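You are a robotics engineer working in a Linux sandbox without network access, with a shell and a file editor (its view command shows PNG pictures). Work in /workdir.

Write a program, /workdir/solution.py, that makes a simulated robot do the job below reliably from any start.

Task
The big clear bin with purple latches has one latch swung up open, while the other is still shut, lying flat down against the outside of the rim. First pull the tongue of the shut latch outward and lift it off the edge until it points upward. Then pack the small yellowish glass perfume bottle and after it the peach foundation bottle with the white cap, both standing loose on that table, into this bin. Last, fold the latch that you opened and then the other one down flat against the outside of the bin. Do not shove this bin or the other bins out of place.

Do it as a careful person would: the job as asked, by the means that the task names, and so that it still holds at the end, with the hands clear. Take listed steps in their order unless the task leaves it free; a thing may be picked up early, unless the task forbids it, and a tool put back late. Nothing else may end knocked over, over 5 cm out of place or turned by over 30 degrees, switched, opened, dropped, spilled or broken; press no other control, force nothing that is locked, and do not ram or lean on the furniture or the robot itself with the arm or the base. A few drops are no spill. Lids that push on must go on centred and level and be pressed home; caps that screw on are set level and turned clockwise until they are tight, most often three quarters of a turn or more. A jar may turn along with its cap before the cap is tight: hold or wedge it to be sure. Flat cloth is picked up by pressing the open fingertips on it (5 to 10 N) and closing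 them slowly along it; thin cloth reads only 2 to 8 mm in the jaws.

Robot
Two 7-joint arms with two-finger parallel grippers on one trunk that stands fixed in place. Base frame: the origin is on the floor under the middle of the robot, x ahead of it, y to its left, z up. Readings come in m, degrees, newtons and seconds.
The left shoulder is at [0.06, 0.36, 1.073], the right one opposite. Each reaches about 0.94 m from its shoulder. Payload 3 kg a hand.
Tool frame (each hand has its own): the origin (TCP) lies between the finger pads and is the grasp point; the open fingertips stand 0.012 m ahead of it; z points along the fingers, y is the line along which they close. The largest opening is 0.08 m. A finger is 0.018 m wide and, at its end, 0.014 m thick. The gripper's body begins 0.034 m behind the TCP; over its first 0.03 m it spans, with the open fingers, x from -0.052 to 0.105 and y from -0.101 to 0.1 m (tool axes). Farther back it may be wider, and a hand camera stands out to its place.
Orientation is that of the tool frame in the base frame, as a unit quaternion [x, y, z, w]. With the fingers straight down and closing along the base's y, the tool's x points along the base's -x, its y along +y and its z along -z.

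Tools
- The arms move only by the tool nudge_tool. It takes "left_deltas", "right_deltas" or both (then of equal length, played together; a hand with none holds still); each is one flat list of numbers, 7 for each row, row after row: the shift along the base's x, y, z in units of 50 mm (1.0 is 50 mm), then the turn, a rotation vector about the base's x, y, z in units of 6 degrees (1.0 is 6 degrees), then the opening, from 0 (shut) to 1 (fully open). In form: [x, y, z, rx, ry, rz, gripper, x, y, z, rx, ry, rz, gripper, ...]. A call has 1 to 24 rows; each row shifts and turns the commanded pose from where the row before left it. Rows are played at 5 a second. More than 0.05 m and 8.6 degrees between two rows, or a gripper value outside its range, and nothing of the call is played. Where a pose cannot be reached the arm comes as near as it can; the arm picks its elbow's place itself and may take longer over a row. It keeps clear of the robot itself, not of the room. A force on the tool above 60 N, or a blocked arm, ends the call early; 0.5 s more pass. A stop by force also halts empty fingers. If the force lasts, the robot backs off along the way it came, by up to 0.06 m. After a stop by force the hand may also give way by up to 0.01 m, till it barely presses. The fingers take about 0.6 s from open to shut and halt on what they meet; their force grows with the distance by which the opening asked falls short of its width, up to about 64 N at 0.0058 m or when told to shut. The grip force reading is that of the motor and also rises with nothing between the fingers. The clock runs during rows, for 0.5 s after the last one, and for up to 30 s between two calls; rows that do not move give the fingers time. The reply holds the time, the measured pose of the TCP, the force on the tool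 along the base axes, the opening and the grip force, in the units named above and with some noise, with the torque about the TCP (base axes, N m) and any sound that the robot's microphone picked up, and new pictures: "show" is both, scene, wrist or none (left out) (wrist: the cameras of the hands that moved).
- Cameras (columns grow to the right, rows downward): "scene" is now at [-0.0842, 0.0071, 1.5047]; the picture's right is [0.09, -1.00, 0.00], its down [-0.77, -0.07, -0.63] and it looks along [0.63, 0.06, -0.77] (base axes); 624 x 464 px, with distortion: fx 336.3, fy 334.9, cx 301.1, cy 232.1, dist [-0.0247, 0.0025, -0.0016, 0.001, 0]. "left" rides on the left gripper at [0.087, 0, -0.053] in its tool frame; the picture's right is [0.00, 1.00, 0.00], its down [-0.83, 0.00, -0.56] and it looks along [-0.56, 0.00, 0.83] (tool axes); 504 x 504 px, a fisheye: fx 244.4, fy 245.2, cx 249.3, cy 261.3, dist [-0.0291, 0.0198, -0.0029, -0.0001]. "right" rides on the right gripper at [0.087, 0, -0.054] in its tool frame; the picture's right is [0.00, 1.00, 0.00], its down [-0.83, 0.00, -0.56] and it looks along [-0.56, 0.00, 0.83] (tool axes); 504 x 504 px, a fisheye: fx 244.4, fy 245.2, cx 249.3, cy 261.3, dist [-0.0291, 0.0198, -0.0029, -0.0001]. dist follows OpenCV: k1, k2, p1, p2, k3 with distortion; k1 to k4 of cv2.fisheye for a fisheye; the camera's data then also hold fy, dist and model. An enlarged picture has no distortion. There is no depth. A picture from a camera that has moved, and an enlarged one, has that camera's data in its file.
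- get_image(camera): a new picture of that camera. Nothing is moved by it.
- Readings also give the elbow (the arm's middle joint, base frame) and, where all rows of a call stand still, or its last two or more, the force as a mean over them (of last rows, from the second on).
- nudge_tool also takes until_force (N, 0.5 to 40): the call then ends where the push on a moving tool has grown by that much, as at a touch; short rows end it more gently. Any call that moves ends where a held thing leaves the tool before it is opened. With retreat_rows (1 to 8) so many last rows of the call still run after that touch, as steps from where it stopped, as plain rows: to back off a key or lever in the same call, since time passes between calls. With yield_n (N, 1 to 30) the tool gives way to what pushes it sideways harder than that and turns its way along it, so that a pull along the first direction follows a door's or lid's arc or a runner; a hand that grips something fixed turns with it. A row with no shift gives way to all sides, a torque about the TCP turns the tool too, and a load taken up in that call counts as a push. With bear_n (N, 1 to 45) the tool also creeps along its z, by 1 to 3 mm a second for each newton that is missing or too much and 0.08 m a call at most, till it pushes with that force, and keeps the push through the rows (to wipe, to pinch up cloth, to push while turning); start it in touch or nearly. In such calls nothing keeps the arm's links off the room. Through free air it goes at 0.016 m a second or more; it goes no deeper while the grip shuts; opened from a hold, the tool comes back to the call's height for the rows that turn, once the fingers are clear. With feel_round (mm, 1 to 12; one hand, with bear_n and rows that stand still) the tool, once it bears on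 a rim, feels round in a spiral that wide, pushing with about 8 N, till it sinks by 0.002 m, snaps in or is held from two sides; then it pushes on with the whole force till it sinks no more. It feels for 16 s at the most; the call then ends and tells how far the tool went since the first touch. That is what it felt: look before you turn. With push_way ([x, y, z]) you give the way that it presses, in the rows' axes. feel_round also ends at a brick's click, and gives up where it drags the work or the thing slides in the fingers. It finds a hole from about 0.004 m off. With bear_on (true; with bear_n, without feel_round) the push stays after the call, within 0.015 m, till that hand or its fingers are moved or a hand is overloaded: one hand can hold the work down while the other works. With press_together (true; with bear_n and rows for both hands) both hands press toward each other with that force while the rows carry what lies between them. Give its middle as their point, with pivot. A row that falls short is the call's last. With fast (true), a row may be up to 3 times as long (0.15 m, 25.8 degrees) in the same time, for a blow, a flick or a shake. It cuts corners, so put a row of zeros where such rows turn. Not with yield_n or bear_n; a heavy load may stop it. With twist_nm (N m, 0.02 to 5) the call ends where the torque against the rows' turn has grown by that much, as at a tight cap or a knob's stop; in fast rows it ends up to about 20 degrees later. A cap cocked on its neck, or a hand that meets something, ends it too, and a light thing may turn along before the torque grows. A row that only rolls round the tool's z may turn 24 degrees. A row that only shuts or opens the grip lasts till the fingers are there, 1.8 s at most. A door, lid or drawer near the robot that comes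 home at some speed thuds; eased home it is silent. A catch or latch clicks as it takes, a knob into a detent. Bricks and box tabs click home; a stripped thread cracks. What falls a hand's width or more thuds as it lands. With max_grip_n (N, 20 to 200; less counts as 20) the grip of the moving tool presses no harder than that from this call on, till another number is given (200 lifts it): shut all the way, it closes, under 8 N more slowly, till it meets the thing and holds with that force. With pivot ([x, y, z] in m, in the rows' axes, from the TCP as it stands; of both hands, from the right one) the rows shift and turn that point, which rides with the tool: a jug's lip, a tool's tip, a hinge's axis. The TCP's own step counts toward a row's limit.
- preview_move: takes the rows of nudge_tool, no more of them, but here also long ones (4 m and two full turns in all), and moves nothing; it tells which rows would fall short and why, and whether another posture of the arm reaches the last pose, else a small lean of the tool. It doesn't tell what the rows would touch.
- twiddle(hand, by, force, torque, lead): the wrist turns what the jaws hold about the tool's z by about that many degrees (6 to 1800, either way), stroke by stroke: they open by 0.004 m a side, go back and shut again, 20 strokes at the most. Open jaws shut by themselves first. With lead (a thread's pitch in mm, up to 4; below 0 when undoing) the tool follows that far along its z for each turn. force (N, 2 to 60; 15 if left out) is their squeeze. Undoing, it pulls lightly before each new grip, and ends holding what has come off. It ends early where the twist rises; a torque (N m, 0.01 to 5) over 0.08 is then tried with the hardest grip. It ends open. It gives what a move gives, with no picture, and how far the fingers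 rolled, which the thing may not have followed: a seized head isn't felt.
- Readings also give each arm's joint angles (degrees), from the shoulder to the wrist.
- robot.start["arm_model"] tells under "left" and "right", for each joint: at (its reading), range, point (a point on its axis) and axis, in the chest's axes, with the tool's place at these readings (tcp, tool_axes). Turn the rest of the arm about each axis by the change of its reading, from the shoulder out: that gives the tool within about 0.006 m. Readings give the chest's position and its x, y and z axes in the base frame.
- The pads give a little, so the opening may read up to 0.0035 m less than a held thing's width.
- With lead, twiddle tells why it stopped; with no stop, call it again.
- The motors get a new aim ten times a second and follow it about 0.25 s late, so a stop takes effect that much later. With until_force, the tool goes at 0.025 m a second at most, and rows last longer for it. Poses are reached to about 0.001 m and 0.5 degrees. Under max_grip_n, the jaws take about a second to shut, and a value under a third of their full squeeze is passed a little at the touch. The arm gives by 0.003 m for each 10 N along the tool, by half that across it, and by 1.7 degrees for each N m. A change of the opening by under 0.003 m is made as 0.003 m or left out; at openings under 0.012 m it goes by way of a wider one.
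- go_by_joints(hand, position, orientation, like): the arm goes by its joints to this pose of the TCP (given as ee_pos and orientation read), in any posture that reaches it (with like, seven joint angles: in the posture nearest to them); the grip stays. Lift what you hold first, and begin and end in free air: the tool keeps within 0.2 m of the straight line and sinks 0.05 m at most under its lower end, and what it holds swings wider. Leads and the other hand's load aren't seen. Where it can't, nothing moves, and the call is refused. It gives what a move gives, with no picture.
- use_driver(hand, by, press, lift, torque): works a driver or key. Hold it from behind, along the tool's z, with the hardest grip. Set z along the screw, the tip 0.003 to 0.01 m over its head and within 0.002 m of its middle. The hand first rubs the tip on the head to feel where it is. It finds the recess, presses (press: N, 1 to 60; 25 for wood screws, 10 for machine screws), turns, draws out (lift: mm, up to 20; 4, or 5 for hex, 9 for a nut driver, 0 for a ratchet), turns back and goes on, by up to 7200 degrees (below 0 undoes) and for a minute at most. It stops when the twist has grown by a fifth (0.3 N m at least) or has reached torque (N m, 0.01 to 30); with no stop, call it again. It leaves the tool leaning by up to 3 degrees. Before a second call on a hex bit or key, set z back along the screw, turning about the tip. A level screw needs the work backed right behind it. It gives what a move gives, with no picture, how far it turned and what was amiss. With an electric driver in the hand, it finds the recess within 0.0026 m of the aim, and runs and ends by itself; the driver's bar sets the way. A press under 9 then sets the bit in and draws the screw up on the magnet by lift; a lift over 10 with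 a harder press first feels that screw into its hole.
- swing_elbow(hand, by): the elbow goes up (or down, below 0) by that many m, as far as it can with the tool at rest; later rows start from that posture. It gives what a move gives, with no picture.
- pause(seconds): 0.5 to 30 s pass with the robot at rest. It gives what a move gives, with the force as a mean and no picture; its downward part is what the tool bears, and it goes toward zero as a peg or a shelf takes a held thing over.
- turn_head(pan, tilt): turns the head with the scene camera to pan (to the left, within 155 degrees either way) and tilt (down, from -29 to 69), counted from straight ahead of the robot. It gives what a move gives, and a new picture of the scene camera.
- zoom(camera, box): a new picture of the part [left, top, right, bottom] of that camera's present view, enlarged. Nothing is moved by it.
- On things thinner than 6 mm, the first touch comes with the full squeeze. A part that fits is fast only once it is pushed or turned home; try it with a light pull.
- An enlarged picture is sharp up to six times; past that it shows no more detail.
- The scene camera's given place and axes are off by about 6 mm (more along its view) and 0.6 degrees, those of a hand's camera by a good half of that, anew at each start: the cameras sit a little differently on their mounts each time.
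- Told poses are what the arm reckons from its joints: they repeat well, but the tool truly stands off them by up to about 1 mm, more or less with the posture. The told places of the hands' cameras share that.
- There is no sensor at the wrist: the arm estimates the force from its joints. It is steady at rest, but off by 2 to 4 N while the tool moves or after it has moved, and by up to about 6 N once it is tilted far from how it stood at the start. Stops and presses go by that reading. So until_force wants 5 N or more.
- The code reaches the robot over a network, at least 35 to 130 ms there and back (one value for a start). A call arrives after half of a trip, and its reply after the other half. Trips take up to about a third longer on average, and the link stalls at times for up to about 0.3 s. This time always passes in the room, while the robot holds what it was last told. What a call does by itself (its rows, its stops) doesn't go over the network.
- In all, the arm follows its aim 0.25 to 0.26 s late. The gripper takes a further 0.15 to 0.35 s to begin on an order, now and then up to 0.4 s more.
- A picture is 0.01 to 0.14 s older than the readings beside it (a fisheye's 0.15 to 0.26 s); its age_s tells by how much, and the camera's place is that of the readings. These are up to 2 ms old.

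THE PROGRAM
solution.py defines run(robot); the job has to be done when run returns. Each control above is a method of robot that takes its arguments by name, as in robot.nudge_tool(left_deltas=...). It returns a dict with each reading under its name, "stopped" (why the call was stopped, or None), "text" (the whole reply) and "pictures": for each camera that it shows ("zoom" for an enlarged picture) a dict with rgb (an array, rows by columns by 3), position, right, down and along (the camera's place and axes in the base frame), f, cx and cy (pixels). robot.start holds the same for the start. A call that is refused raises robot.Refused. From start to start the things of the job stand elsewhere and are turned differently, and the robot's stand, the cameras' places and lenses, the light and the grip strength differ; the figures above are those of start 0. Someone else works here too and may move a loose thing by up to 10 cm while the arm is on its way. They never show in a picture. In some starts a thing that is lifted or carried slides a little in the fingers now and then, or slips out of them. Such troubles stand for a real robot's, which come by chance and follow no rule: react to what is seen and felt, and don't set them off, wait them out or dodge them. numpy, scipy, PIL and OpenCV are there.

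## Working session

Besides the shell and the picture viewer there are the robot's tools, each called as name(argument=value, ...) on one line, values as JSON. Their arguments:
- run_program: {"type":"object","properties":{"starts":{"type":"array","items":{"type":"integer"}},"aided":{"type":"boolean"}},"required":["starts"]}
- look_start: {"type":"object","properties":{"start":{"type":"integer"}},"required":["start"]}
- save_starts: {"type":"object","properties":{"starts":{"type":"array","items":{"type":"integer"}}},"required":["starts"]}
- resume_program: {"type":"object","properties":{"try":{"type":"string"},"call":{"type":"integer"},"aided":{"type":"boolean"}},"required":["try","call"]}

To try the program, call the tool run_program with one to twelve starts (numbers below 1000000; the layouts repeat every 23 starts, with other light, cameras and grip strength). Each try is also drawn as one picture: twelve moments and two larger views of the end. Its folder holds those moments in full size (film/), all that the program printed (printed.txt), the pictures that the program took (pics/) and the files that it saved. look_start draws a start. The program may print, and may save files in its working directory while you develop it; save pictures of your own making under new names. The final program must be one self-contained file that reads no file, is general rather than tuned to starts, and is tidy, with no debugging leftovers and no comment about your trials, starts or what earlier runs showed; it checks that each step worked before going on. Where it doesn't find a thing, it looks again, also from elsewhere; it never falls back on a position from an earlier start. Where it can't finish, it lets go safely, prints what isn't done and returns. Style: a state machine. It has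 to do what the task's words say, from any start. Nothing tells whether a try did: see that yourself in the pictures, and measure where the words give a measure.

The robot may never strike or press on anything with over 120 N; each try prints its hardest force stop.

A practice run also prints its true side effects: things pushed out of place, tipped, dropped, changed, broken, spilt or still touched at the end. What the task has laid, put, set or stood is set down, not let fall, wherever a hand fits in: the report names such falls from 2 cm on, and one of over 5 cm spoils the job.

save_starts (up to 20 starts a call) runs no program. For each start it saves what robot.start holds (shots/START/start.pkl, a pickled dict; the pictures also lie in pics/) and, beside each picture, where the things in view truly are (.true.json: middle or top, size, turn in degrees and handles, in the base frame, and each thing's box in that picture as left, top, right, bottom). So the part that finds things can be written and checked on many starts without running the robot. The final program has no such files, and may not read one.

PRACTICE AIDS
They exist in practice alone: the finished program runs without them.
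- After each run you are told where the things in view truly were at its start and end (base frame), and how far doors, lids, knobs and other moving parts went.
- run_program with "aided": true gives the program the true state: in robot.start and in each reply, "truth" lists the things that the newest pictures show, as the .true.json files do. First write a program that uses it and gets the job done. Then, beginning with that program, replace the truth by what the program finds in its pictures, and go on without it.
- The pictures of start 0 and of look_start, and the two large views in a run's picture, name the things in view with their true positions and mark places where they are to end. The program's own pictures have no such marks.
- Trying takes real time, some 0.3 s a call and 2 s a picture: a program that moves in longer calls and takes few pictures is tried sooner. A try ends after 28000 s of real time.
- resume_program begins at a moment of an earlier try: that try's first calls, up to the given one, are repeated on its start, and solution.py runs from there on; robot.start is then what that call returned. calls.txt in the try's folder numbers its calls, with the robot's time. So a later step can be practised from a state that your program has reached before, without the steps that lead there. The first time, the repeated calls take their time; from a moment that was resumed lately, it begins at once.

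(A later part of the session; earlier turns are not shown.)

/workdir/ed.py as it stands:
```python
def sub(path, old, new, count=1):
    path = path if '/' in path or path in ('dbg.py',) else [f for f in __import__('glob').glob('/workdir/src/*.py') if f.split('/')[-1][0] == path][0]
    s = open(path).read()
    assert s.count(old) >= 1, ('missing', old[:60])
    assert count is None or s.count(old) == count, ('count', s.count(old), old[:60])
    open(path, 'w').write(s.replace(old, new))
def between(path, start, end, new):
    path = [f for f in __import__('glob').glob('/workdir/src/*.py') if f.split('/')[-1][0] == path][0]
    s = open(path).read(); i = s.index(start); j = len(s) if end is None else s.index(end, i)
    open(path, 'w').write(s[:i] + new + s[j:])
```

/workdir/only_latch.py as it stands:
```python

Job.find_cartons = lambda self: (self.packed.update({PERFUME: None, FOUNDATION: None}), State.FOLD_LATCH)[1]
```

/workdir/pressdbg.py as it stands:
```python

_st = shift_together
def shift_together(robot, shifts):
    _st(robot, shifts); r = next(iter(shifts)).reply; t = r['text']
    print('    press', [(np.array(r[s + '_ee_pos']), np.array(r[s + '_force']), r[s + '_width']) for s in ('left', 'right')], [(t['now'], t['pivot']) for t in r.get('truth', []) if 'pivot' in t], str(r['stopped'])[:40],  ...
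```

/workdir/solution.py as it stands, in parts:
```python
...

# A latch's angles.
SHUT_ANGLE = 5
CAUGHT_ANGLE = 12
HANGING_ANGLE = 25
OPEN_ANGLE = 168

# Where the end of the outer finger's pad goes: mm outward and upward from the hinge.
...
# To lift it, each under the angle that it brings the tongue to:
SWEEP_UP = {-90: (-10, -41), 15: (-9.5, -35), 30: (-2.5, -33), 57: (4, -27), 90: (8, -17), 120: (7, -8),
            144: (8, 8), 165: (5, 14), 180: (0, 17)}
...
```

run_program(starts=[2301,4602,4600,4605,4607,4608,4612,4622], aided=true)

```text
start 2301: the program ran to its end; ended at 294 s after 209 calls; force stops 0; side effects: none; picture: runs/038_start2301/film.png
truly, at the start (base frame, m): purple bin latch middle [0.72, 0.071, 0.918], turned to 0.0 degrees (shut 0.0, open 180.0); slim perfume bottle middle [0.638, 0.015, 0.794], turned -141.0 degrees; brow kit bin middle [0.707, 0.259, 0.839], turned 4.0 degrees; peach foundation bottle middle [0.599, -0.31, 0.808], turned 139.0 degrees; purple bin latch middle [0.693, 0.446, 0.934], turned to 180.0 degrees (shut 0.0, open 180.0); cream brow kit middle [0.662, 0.32, 0.795], turned 112.0 degrees; mascara bag middle [0.647, 0.338, 0.771], turned 95.0 degrees
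truly, at the end (base frame, m): purple bin latch middle [0.722, 0.074, 0.918], turned to 0.0 degrees (shut 0.0, open 180.0); slim perfume bottle middle [0.638, 0.015, 0.794], turned -141.0 degrees; brow kit bin middle [0.708, 0.261, 0.839], turned 4.0 degrees; peach foundation bottle middle [0.599, -0.31, 0.808], turned 139.0 degrees; purple bin latch middle [0.693, 0.448, 0.918], turned to 0.0 degrees (shut 0.0, open 180.0); wand concealer bag middle [0.108, 0.786, 0.919], turned 15.0 degrees; wand concealer bag middle [0.104, 0.783, 0.883], turned 106.0 degrees; wand concealer bag middle [0.17, 0.792, 0.845], turned 14.0 degrees
truly, parts that move: purple bin latch turns from 0 (shut) to 180 (open) degrees: 0 at the start, 0 to 0 on the way, 0 at the end; purple bin latch turns from 0 (shut) to 180 (open) degrees: 180 at the start, 180 to 180 on the way, 180 at the end; purple bin latch turns from 0 (shut) to 180 (open) degrees: 0.1 at the start, 0.1 to 0.1 on the way, 0.1 at the end; purple bin latch turns from 0 (shut) to 180 (open) degrees: 180 at the start, 10.8 to 180 on the way, 11.4 at the end; purple bin latch turns from 0 (shut) to 180 (open) degrees: 29.7 at the start, 11.3 to 180 on the way, 11.5 at the end; purple bin latch turns from 0 (shut) to 180 (open) degrees: 180 at the start, 180 to 180 on the way, 180 at the end; purple bin latch turns from 0 (shut) to 180 (open) degrees: -0 at the start, -0 to -0 on the way, -0 at the end; purple bin latch turns from 0 (shut) to 180 (open) degrees: 180 at the start, 180 to 180 on the way, 180 at the end
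Done.

start 4602: the program ran to its end; ended at 283 s after 192 calls; force stops 0; side effects: none; picture: runs/038_start4602/film.png
truly, at the start (base frame, m): purple bin latch middle [0.502, -0.427, 0.917], turned to 0.0 degrees (shut 0.0, open 180.0); slim perfume bottle middle [0.391, -0.733, 0.794], turned -149.0 degrees; brow kit bin middle [0.645, -0.305, 0.839], turned -50.0 degrees; peach foundation bottle middle [0.252, -0.697, 0.808], turned -75.0 degrees; purple bin latch middle [0.789, -0.184, 0.934], turned to 180.0 degrees (shut 0.0, open 180.0); navy brow kit middle [0.593, -0.391, 0.831], turned 58.0 degrees; mascara bag middle [0.547, -0.319, 0.807], turned 37.0 degrees; mascara bag middle [0.615, -0.401, 0.807], turned 41.0 degrees
truly, at the end (base frame, m): purple bin latch middle [0.504, -0.425, 0.917], turned to 0.0 degrees (shut 0.0, open 180.0); slim perfume bottle middle [0.391, -0.733, 0.794], turned -149.0 degrees; brow kit bin middle [0.648, -0.303, 0.839], turned -50.0 degrees; peach foundation bottle middle [0.252, -0.697, 0.808], turned -75.0 degrees; purple bin latch middle [0.791, -0.181, 0.917], turned to 0.0 degrees (shut 0.0, open 180.0)
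truly, parts that move: purple bin latch turns from 0 (shut) to 180 (open) degrees: 0 at the start, 0 to 0.6 on the way, 0.6 at the end; purple bin latch turns from 0 (shut) to 180 (open) degrees: 180 at the start, 180 to 180 on the way, 180 at the end; purple bin latch turns from 0 (shut) to 180 (open) degrees: 28.9 at the start, 28.9 to 129.8 on the way, 129.8 at the end; purple bin latch turns from 0 (shut) to 180 (open) degrees: 180 at the start, 180 to 180 on the way, 180 at the end; purple bin latch turns from 0 (shut) to 180 (open) degrees: 180 at the start, 0 to 180 on the way, 0 at the end; purple bin latch turns from 0 (shut) to 180 (open) degrees: 180 at the start, 180 to 180 on the way, 180 at the end; purple bin latch turns from 0 (shut) to 180 (open) degrees: 12 at the start, 12 to 12 on the way, 12 at the end; purple bin latch turns from 0 (shut) to 180 (open) degrees: 180 at the start, 180 to 180 on the way, 180 at the end
Done.

start 4600: the program ran to its end; ended at 288 s after 207 calls; force stops 0; side effects: none; picture: runs/038_start4600/film.png
truly, at the start (base frame, m): purple bin latch middle [0.701, -0.127, 0.904], turned to 0.0 degrees (shut 0.0, open 180.0); slim perfume bottle middle [0.707, -0.337, 0.781], turned 60.0 degrees; brow kit bin middle [0.706, 0.06, 0.826], turned -1.0 degrees; peach foundation bottle middle [0.605, -0.243, 0.795], turned 77.0 degrees; purple bin latch middle [0.711, 0.248, 0.921], turned to 180.0 degrees (shut 0.0, open 180.0); brick lipstick middle [0.755, -0.548, 0.81], turned 79.0 degrees; brick lipstick middle [0.781, -0.557, 0.826], turned 14.0 degrees; brick lipstick middle [0.761, -0.532, 0.777], turned -13.0 degrees; brick lipstick middle [0.81, -0.546, 0.804], turned 14.0 degrees
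truly, at the end (base frame, m): purple bin latch middle [0.704, -0.127, 0.904], turned to 0.0 degrees (shut 0.0, open 180.0); slim perfume bottle middle [0.707, -0.337, 0.781], turned 60.0 degrees; brow kit bin middle [0.708, 0.06, 0.826], turned -1.0 degrees; peach foundation bottle middle [0.605, -0.243, 0.795], turned 77.0 degrees; purple bin latch middle [0.712, 0.248, 0.904], turned to 0.0 degrees (shut 0.0, open 180.0); wand concealer bag middle [0.292, 0.727, 0.832], turned 7.0 degrees; wand concealer bag middle [0.535, 0.742, 0.886], turned -7.0 degrees; wand concealer bag middle [0.483, 0.646, 0.831], turned 157.0 degrees; lip balm bag middle [0.275, 0.632, 0.785], turned -55.0 degrees; lip balm bag middle [0.341, 0.611, 0.783], turned 175.0 degrees; wand concealer bag middle [0.35, 0.684, 0.788], turned -94.0 degrees; wand concealer bag middle [0.39, 0.689, 0.791], turned -55.0 degrees; bagged bin middle [0.273, 0.692, 0.793], turned -6.0 degrees
truly, parts that move: purple bin latch turns from 0 (shut) to 180 (open) degrees: 0 at the start, 0 to 180 on the way, 11.5 at the end; purple bin latch turns from 0 (shut) to 180 (open) degrees: 180 at the start, 180 to 180 on the way, 180 at the end; purple bin latch turns from 0 (shut) to 180 (open) degrees: 180 at the start, 180 to 180 on the way, 180 at the end; purple bin latch turns from 0 (shut) to 180 (open) degrees: -0 at the start, -0 to -0 on the way, -0 at the end; purple bin latch turns from 0 (shut) to 180 (open) degrees: 180 at the start, 180 to 180 on the way, 180 at the end; purple bin latch turns from 0 (shut) to 180 (open) degrees: 0 at the start, 0 to 0 on the way, 0 at the end; purple bin latch turns from 0 (shut) to 180 (open) degrees: 180 at the start, 10.5 to 180 on the way, 11.4 at the end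; purple bin latch turns from 0 (shut) to 180 (open) degrees: 0 at the start, 0 to 0 on the way, 0 at the end
Done.

start 4605: the program ran to its end; ended at 600 s after 415 calls; force stops 0; side effects: none; picture: runs/038_start4605/film.png
truly, at the start (base frame, m): purple bin latch middle [0.726, 0.125, 0.91], turned to 0.0 degrees (shut 0.0, open 180.0); slim perfume bottle middle [0.792, -0.26, 0.786], turned -115.0 degrees; brow kit bin middle [0.71, 0.313, 0.831], turned 5.0 degrees; peach foundation bottle middle [0.833, -0.167, 0.8], turned 17.0 degrees; purple bin latch middle [0.694, 0.5, 0.927], turned to 180.0 degrees (shut 0.0, open 180.0); cream brow kit middle [0.664, 0.374, 0.787], turned 112.0 degrees; mascara bag middle [0.664, 0.225, 0.799], turned 92.0 degrees; mascara bag middle [0.649, 0.391, 0.763], turned 96.0 degrees; cream brow kit middle [0.736, 0.369, 0.787], turned 116.0 degrees; navy brow kit middle [0.749, 0.221, 0.823], turned 113.0 degrees
truly, at the end (base frame, m): purple bin latch middle [0.731, 0.13, 0.91], turned to 0.0 degrees (shut 0.0, open 180.0); slim perfume bottle middle [0.792, -0.26, 0.786], turned -115.0 degrees; brow kit bin middle [0.712, 0.318, 0.831], turned 6.0 degrees; peach foundation bottle middle [0.833, -0.167, 0.8], turned 17.0 degrees; purple bin latch middle [0.693, 0.505, 0.91], turned to 0.0 degrees (shut 0.0, open 180.0)
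truly, parts that move: purple bin latch turns from 0 (shut) to 180 (open) degrees: 0 at the start, 0 to 0 on the way, 0 at the end; purple bin latch turns from 0 (shut) to 180 (open) degrees: 180 at the start, 180 to 180 on the way, 180 at the end; purple bin latch turns from 0 (shut) to 180 (open) degrees: 0.4 at the start, 0.4 to 0.4 on the way, 0.4 at the end; purple bin latch turns from 0 (shut) to 180 (open) degrees: 19.8 at the start, 19.8 to 19.8 on the way, 19.8 at the end; purple bin latch turns from 0 (shut) to 180 (open) degrees: 180 at the start, 180 to 180 on the way, 180 at the end; purple bin latch turns from 0 (shut) to 180 (open) degrees: 11.6 at the start, 11.6 to 11.6 on the way, 11.6 at the end; purple bin latch turns from 0 (shut) to 180 (open) degrees: 11.6 at the start, 11.6 to 20.1 on the way, 20.1 at the end; purple bin latch turns from 0 (shut) to 180 (open) degrees: 180 at the start, 180 to 180 on the way, 180 at the end
PULL_TONGUE: the tongue does not come out of its catch
PULL_TONGUE: the tongue does not come out of its catch
Done.

start 4607: the program ran to its end; ended at 298 s after 211 calls; force stops 0; side effects: none; picture: runs/038_start4607/film.png
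truly, at the start (base frame, m): purple bin latch middle [0.689, 0.168, 0.905], turned to 0.0 degrees (shut 0.0, open 180.0); slim perfume bottle middle [0.75, -0.004, 0.781], turned -151.0 degrees; brow kit bin middle [0.671, 0.355, 0.826], turned 5.0 degrees; peach foundation bottle middle [0.652, -0.246, 0.795], turned 114.0 degrees; purple bin latch middle [0.654, 0.543, 0.922], turned to 180.0 degrees (shut 0.0, open 180.0)
truly, at the end (base frame, m): purple bin latch middle [0.689, 0.172, 0.905], turned to 0.0 degrees (shut 0.0, open 180.0); slim perfume bottle middle [0.75, -0.004, 0.781], turned -151.0 degrees; brow kit bin middle [0.671, 0.359, 0.826], turned 5.0 degrees; peach foundation bottle middle [0.652, -0.246, 0.795], turned 114.0 degrees; purple bin latch middle [0.653, 0.546, 0.905], turned to -0.0 degrees (shut 0.0, open 180.0)
truly, parts that move: purple bin latch turns from 0 (shut) to 180 (open) degrees: 0 at the start, 0 to 0 on the way, 0 at the end; purple bin latch turns from 0 (shut) to 180 (open) degrees: 180 at the start, 180 to 180 on the way, 180 at the end; purple bin latch turns from 0 (shut) to 180 (open) degrees: 0 at the start, 0 to 0 on the way, 0 at the end; purple bin latch turns from 0 (shut) to 180 (open) degrees: 0.4 at the start, 0.4 to 0.4 on the way, 0.4 at the end; purple bin latch turns from 0 (shut) to 180 (open) degrees: 22.8 at the start, 22.8 to 22.8 on the way, 22.8 at the end; purple bin latch turns from 0 (shut) to 180 (open) degrees: 180 at the start, -0 to 180 on the way, -0 at the end; purple bin latch turns from 0 (shut) to 180 (open) degrees: 14.8 at the start, 14.8 to 131.8 on the way, 131.8 at the end; purple bin latch turns from 0 (shut) to 180 (open) degrees: 180 at the start, 12.9 to 180 on the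 way, 12.9 at the end
Done.

start 4608: the program ran to its end; ended at 284 s after 210 calls; force stops 0; side effects: none; picture: runs/038_start4608/film.png
truly, at the start (base frame, m): purple bin latch middle [0.708, 0.112, 0.906], turned to 0.0 degrees (shut 0.0, open 180.0); slim perfume bottle middle [0.602, -0.368, 0.783], turned 113.0 degrees; brow kit bin middle [0.652, 0.292, 0.828], turned 17.0 degrees; peach foundation bottle middle [0.74, -0.066, 0.797], turned 122.0 degrees; purple bin latch middle [0.597, 0.471, 0.923], turned to 180.0 degrees (shut 0.0, open 180.0); cream brow kit middle [0.595, 0.342, 0.784], turned 125.0 degrees; cream brow kit middle [0.666, 0.352, 0.784], turned 128.0 degrees; mascara bag middle [0.576, 0.355, 0.76], turned 108.0 degrees
truly, at the end (base frame, m): purple bin latch middle [0.712, 0.111, 0.906], turned to 0.0 degrees (shut 0.0, open 180.0); slim perfume bottle middle [0.602, -0.368, 0.783], turned 113.0 degrees; brow kit bin middle [0.655, 0.29, 0.828], turned 18.0 degrees; peach foundation bottle middle [0.74, -0.066, 0.797], turned 122.0 degrees; purple bin latch middle [0.597, 0.469, 0.906], turned to 0.0 degrees (shut 0.0, open 180.0); wand concealer bag middle [0.487, 0.764, 0.895], turned -20.0 degrees; wand concealer bag middle [0.451, 0.742, 0.839], turned 3.0 degrees
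truly, parts that move: purple bin latch turns from 0 (shut) to 180 (open) degrees: 0 at the start, 0 to 0.3 on the way, 0.3 at the end; purple bin latch turns from 0 (shut) to 180 (open) degrees: 180 at the start, 180 to 180 on the way, 180 at the end; purple bin latch turns from 0 (shut) to 180 (open) degrees: 180 at the start, 180 to 180 on the way, 180 at the end; purple bin latch turns from 0 (shut) to 180 (open) degrees: 19.6 at the start, 12.3 to 180 on the way, 12.3 at the end; purple bin latch turns from 0 (shut) to 180 (open) degrees: 10.9 at the start, 10.9 to 11.5 on the way, 11.5 at the end; purple bin latch turns from 0 (shut) to 180 (open) degrees: 180 at the start, 180 to 180 on the way, 180 at the end; purple bin latch turns from 0 (shut) to 180 (open) degrees: -0 at the start, -0 to -0 on the way, -0 at the end; purple bin latch turns from 0 (shut) to 180 (open) degrees: 180 at the start, 0 to 180 on the way, 0 at the end
Done.

start 4612: the program ran to its end; ended at 298 s after 209 calls; force stops 1, the hardest at 60 N; side effects: none; picture: runs/038_start4612/film.png
truly, at the start (base frame, m): purple bin latch middle [0.757, 0.0, 0.915], turned to 0.0 degrees (shut 0.0, open 180.0); slim perfume bottle middle [0.621, -0.497, 0.792], turned 75.0 degrees; brow kit bin middle [0.768, 0.187, 0.837], turned -4.0 degrees; peach foundation bottle middle [0.719, -0.408, 0.806], turned -81.0 degrees; purple bin latch middle [0.78, 0.375, 0.932], turned to 180.0 degrees (shut 0.0, open 180.0)
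truly, at the end (base frame, m): purple bin latch middle [0.758, 0.004, 0.915], turned to 0.0 degrees (shut 0.0, open 180.0); slim perfume bottle middle [0.621, -0.497, 0.792], turned 75.0 degrees; brow kit bin middle [0.77, 0.191, 0.837], turned -4.0 degrees; peach foundation bottle middle [0.719, -0.408, 0.806], turned -81.0 degrees; purple bin latch middle [0.781, 0.379, 0.915], turned to 0.0 degrees (shut 0.0, open 180.0)
truly, parts that move: purple bin latch turns from 0 (shut) to 180 (open) degrees: 0 at the start, 0 to 0 on the way, -0 at the end; purple bin latch turns from 0 (shut) to 180 (open) degrees: 180 at the start, 180 to 180 on the way, 180 at the end; purple bin latch turns from 0 (shut) to 180 (open) degrees: 0.2 at the start, 0.2 to 0.2 on the way, 0.2 at the end; purple bin latch turns from 0 (shut) to 180 (open) degrees: 180 at the start, 180 to 180 on the way, 180 at the end; purple bin latch turns from 0 (shut) to 180 (open) degrees: 27 at the start, 0 to 128.6 on the way, 0 at the end; purple bin latch turns from 0 (shut) to 180 (open) degrees: 180 at the start, 180 to 180 on the way, 180 at the end; purple bin latch turns from 0 (shut) to 180 (open) degrees: 180 at the start, 17.9 to 180 on the way, 17.9 at the end; purple bin latch turns from 0 (shut) to 180 (open) degrees: 180 at the start, 180 to 180 on the way, 180 at the end
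Done.

start 4622: the program ran to its end; ended at 287 s after 208 calls; force stops 0; side effects: none; picture: runs/038_start4622/film.png
truly, at the start (base frame, m): purple bin latch middle [0.603, 0.075, 0.914], turned to 0.0 degrees (shut 0.0, open 180.0); slim perfume bottle middle [0.577, -0.243, 0.791], turned 6.0 degrees; brow kit bin middle [0.639, 0.26, 0.836], turned -11.0 degrees; peach foundation bottle middle [0.652, -0.276, 0.805], turned -170.0 degrees; purple bin latch middle [0.674, 0.445, 0.931], turned to 180.0 degrees (shut 0.0, open 180.0); cream brow kit middle [0.611, 0.331, 0.792], turned 97.0 degrees
truly, at the end (base frame, m): purple bin latch middle [0.609, 0.077, 0.914], turned to 0.0 degrees (shut 0.0, open 180.0); slim perfume bottle middle [0.577, -0.243, 0.791], turned 6.0 degrees; brow kit bin middle [0.642, 0.262, 0.836], turned -10.0 degrees; peach foundation bottle middle [0.652, -0.276, 0.805], turned -170.0 degrees; purple bin latch middle [0.674, 0.447, 0.914], turned to 0.0 degrees (shut 0.0, open 180.0); wand concealer bag middle [0.322, 0.787, 0.841], turned 166.0 degrees
truly, parts that move: purple bin latch turns from 0 (shut) to 180 (open) degrees: 0 at the start, 0 to 129 on the way, 129 at the end; purple bin latch turns from 0 (shut) to 180 (open) degrees: 180 at the start, 180 to 180 on the way, 180 at the end; purple bin latch turns from 0 (shut) to 180 (open) degrees: 180 at the start, 10.5 to 180 on the way, 11.4 at the end; purple bin latch turns from 0 (shut) to 180 (open) degrees: 180 at the start, 180 to 180 on the way, 180 at the end; purple bin latch turns from 0 (shut) to 180 (open) degrees: -0 at the start, -0 to -0 on the way, -0 at the end; purple bin latch turns from 0 (shut) to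 180 (open) degrees: 180 at the start, 180 to 180 on the way, 180 at the end; purple bin latch turns from 0 (shut) to 180 (open) degrees: 0 at the start, 0 to 0 on the way, 0 at the end; purple bin latch turns from 0 (shut) to 180 (open) degrees: 180 at the start, 10.6 to 180 on the way, 10.6 at the end
Done.
```

```bash
cd /workdir && for s in 4605 4607 4612 4602; do echo $s; sed -n '1,/== fold_latch/p' runs/038_start$s/trace.txt | cut -c1-150; done; for d in runs/038*; do echo $d $(grep -c "== press" $d/trace.txt) $(grep -c "lean 2[0-9] w 80" $d/trace.txt); done
```

```text
4605
== find_bin t=0
   latch 6 [0.694 0.5   0.918] 181.2 [(([-0. , -0.2, -0.3]), 180.0)]
   latch 6 [0.726 0.126 0.917] 0.3 [(([-0.1,  0.9, -0.8]), 0.0)]
== pull_tongue t=48
   latch 3 [0.726 0.126 0.917] -0.6 [(([-0.4,  1.2, -1.3]), 0.0)]
    right True [0.723 0.169 0.907] to [0.724 0.171 0.906] lean 27 w 80.1 [-0.2 -2.5  3.2] tq 0.77 g 0 None 
   latch 3 [0.724 0.127 0.917] 9.9 [(([-0.4,  0.9, -1. ]), 11.6)]
    right True [0.724 0.17  0.907] to [0.722 0.172 0.906] lean 27 w 80.1 [ 0.3 -1.9  3.3] tq 0.49 g 0 None 
   latch 3 [0.724 0.128 0.917] 9.7 [(([-0.5,  0.2, -1.1]), 11.4)]
    right True [0.724 0.171 0.907] to [0.723 0.173 0.906] lean 27 w 80.1 [ 0.  -2.9  3. ] tq 0.48 g 0 None 
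   latch 3 [0.723 0.128 0.918] 11.9 [(([-0.7,  0.2, -0.2]), 13.2)]
PULL_TONGUE: the tongue does not come out of its catch
== find_bin t=151
   latch 3 [0.694 0.502 0.917] 180.4 [(([ 0.1, -1. , -0.6]), 180.0)]
   latch 3 [0.724 0.129 0.916] 11.8 [(([ 0.3,  0.8, -1.7]), 13.2)]
== pull_tongue t=184
   latch 3 [0.724 0.129 0.916] 11.5 [(([ 0.2,  0.8, -1.5]), 13.2)]
    right True [0.723 0.172 0.906] to [0.723 0.173 0.905] lean 26 w 80.1 [ 1.  -1.9  3.1] tq 0.30 g 0 None 
   latch 3 [0.725 0.13  0.917] 10.1 [(([-0.3,  0.8, -0.6]), 11.4)]
    right True [0.724 0.173 0.907] to [0.723 0.174 0.906] lean 27 w 80.1 [ 2.3 -2.3  2.6] tq 0.33 g 0 None 
   latch 3 [0.726 0.131 0.917] 10.8 [(([-0.4,  1. , -1. ]), 12.4)]
    right True [0.726 0.174 0.907] to [0.724 0.176 0.906] lean 27 w 80.1 [ 0.3 -2.2  3.1] tq 0.40 g 0 None 
   latch 3 [0.727 0.133 0.917] 9.7 [(([-0.1,  1. , -1.1]), 11.4)]
PULL_TONGUE: the tongue does not come out of its catch
== find_bin t=286
   latch 3 [0.694 0.506 0.917] 179.7 [(([ 0.9, -0.8, -0.7]), 180.0)]
   latch 3 [0.727 0.133 0.917] 10.0 [(([-0.1,  0.9, -0.9]), 11.4)]
== pull_tongue t=319
   latch 3 [0.727 0.133 0.916] 9.7 [(([ 0.1,  1.3, -1.5]), 11.4)]
    right True [0.725 0.175 0.907] to [0.725 0.178 0.905] lean 28 w 80.1 [ 0.  -2.6  2.6] tq 0.14 g 0 None 
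   latch 3 [0.728 0.133 0.917] 9.9 [(([-0.4,  0.2, -0.7]), 11.4)]
    right True [0.726 0.175 0.908] to [0.726 0.178 0.906] lean 29 w 80.1 [ 0.1 -1.4  2.1] tq 0.09 g 0 None 
   latch 3 [0.728 0.133 0.917] 16.2 [(([-0.2,  0.3, -0.6]), 17.7)]
== lift_tongue t=390
   latch 3 [0.728 0.134 0.919] 180.9 [(([-0.5,  0.7,  1. ]), 180.0)]
== fold_latch t=414
4607
== find_bin t=0
   latch 6 [0.653 0.543 0.914] 179.7 [(([-0.6, -0.5,  0.6]), 180.0)]
   latch 6 [0.69  0.169 0.913] 1.5 [(([ 0.5,  0.6, -0.4]), 0.0)]
== pull_tongue t=49
   latch 3 [0.689 0.168 0.913] 0.6 [(([ 0.3,  0.1, -0.2]), 0.0)]
    right True [0.686 0.212 0.901] to [0.687 0.213 0.902] lean 26 w 80.0 [-0.6 -2.9  0.6] tq 1.11 g 0 None 
   latch 3 [0.688 0.171 0.914] 15.9 [(([-0. , -0.1,  0.9]), 14.8)]
== lift_tongue t=92
   latch 3 [0.688 0.172 0.914] 182.1 [(([ 0.3, -0.5,  0.7]), 180.0)]
== fold_latch t=116
4612
== find_bin t=0
   latch 6 [0.78  0.374 0.924] 180.8 [(([ 0.5, -0.8,  0. ]), 180.0)]
   latch 6 [ 0.757 -0.001  0.924] 1.9 [(([ 0.3, -0.7, -0.5]), 0.0)]
== pull_tongue t=50
   latch 3 [ 0.757 -0.001  0.923] 1.2 [(([ 0.4, -0.7, -0.9]), 0.0)]
    right True [0.761 0.044 0.912] to [0.762 0.044 0.912] lean 26 w 80.1 [-1.5 -0.4  1.3] tq 0.71 g 0 None 
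   latch 3 [0.759 0.005 0.922] 28.0 [(([ 1.5,  0.2, -1.7]), 27.0)]
== lift_tongue t=91
   latch 3 [0.759 0.007 0.923] 181.4 [(([ 0.6, -0.3, -0.6]), 180.0)]
== fold_latch t=116
4602
== find_bin t=0
    cannot right [ 0.771 -0.173  1.056] [np.float64(-0.032)]
   latch 5 [ 0.789 -0.184  0.926] 180.5 [(([ 0.2,  0.1, -0.3]), 180.0)]
   latch 3 [ 0.502 -0.427  0.925] 1.6 [(([ 0.1, -0.4, -0.6]), 0.0)]
== pull_tongue t=34
   latch 3 [ 0.501 -0.427  0.926] 1.6 [(([-0.5, -0.2,  0.4]), 0.0)]
    right True [ 0.536 -0.4    0.914] to [ 0.537 -0.4    0.915] lean 26 w 79.9 [-1.5  1.   3.2] tq 0.57 g 0 None 
   latch 3 [ 0.502 -0.427  0.925] 29.8 [(([ 0.2, -1. , -0.6]), 28.9)]
== lift_tongue t=75
   latch 3 [ 0.503 -0.426  0.926] 180.9 [(([ 0.2, -0.2, -0.5]), 180.0)]
== fold_latch t=101
runs/038_start2301 2 1
runs/038_start4600 2 1
runs/038_start4602 2 0
runs/038_start4605 2 8
runs/038_start4607 2 1
runs/038_start4608 2 1
runs/038_start4612 2 1
runs/038_start4622 2 0
```

```bash
cd /workdir && python3 - <<'EOF'
from ed import *
sub('j', "# A latch's angles.\nSHUT_ANGLE = 5\nCAUGHT_ANGLE = 12\nHANGING_ANGLE = 25\nOPEN_ANGLE = 168\n",
 "# A latch's angles.\nSHUT_ANGLE = 5.5         # under this it is in its catch\nHANGING_ANGLE = 25       # under this it hangs before its catch\nOPEN_ANGLE = 168\n")
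sub('j', "CAUGHT_ANGLE", "SHUT_ANGLE", 2)
sub('j', "{-90: (-10, -41), 15: (-9.5, -35),", "{-90: (-12.5, -41), 15: (-12, -35),")
EOF
cat src/*.py dbg.py only_latch.py pressdbg.py > solution.py
```

```text
(no output)
```

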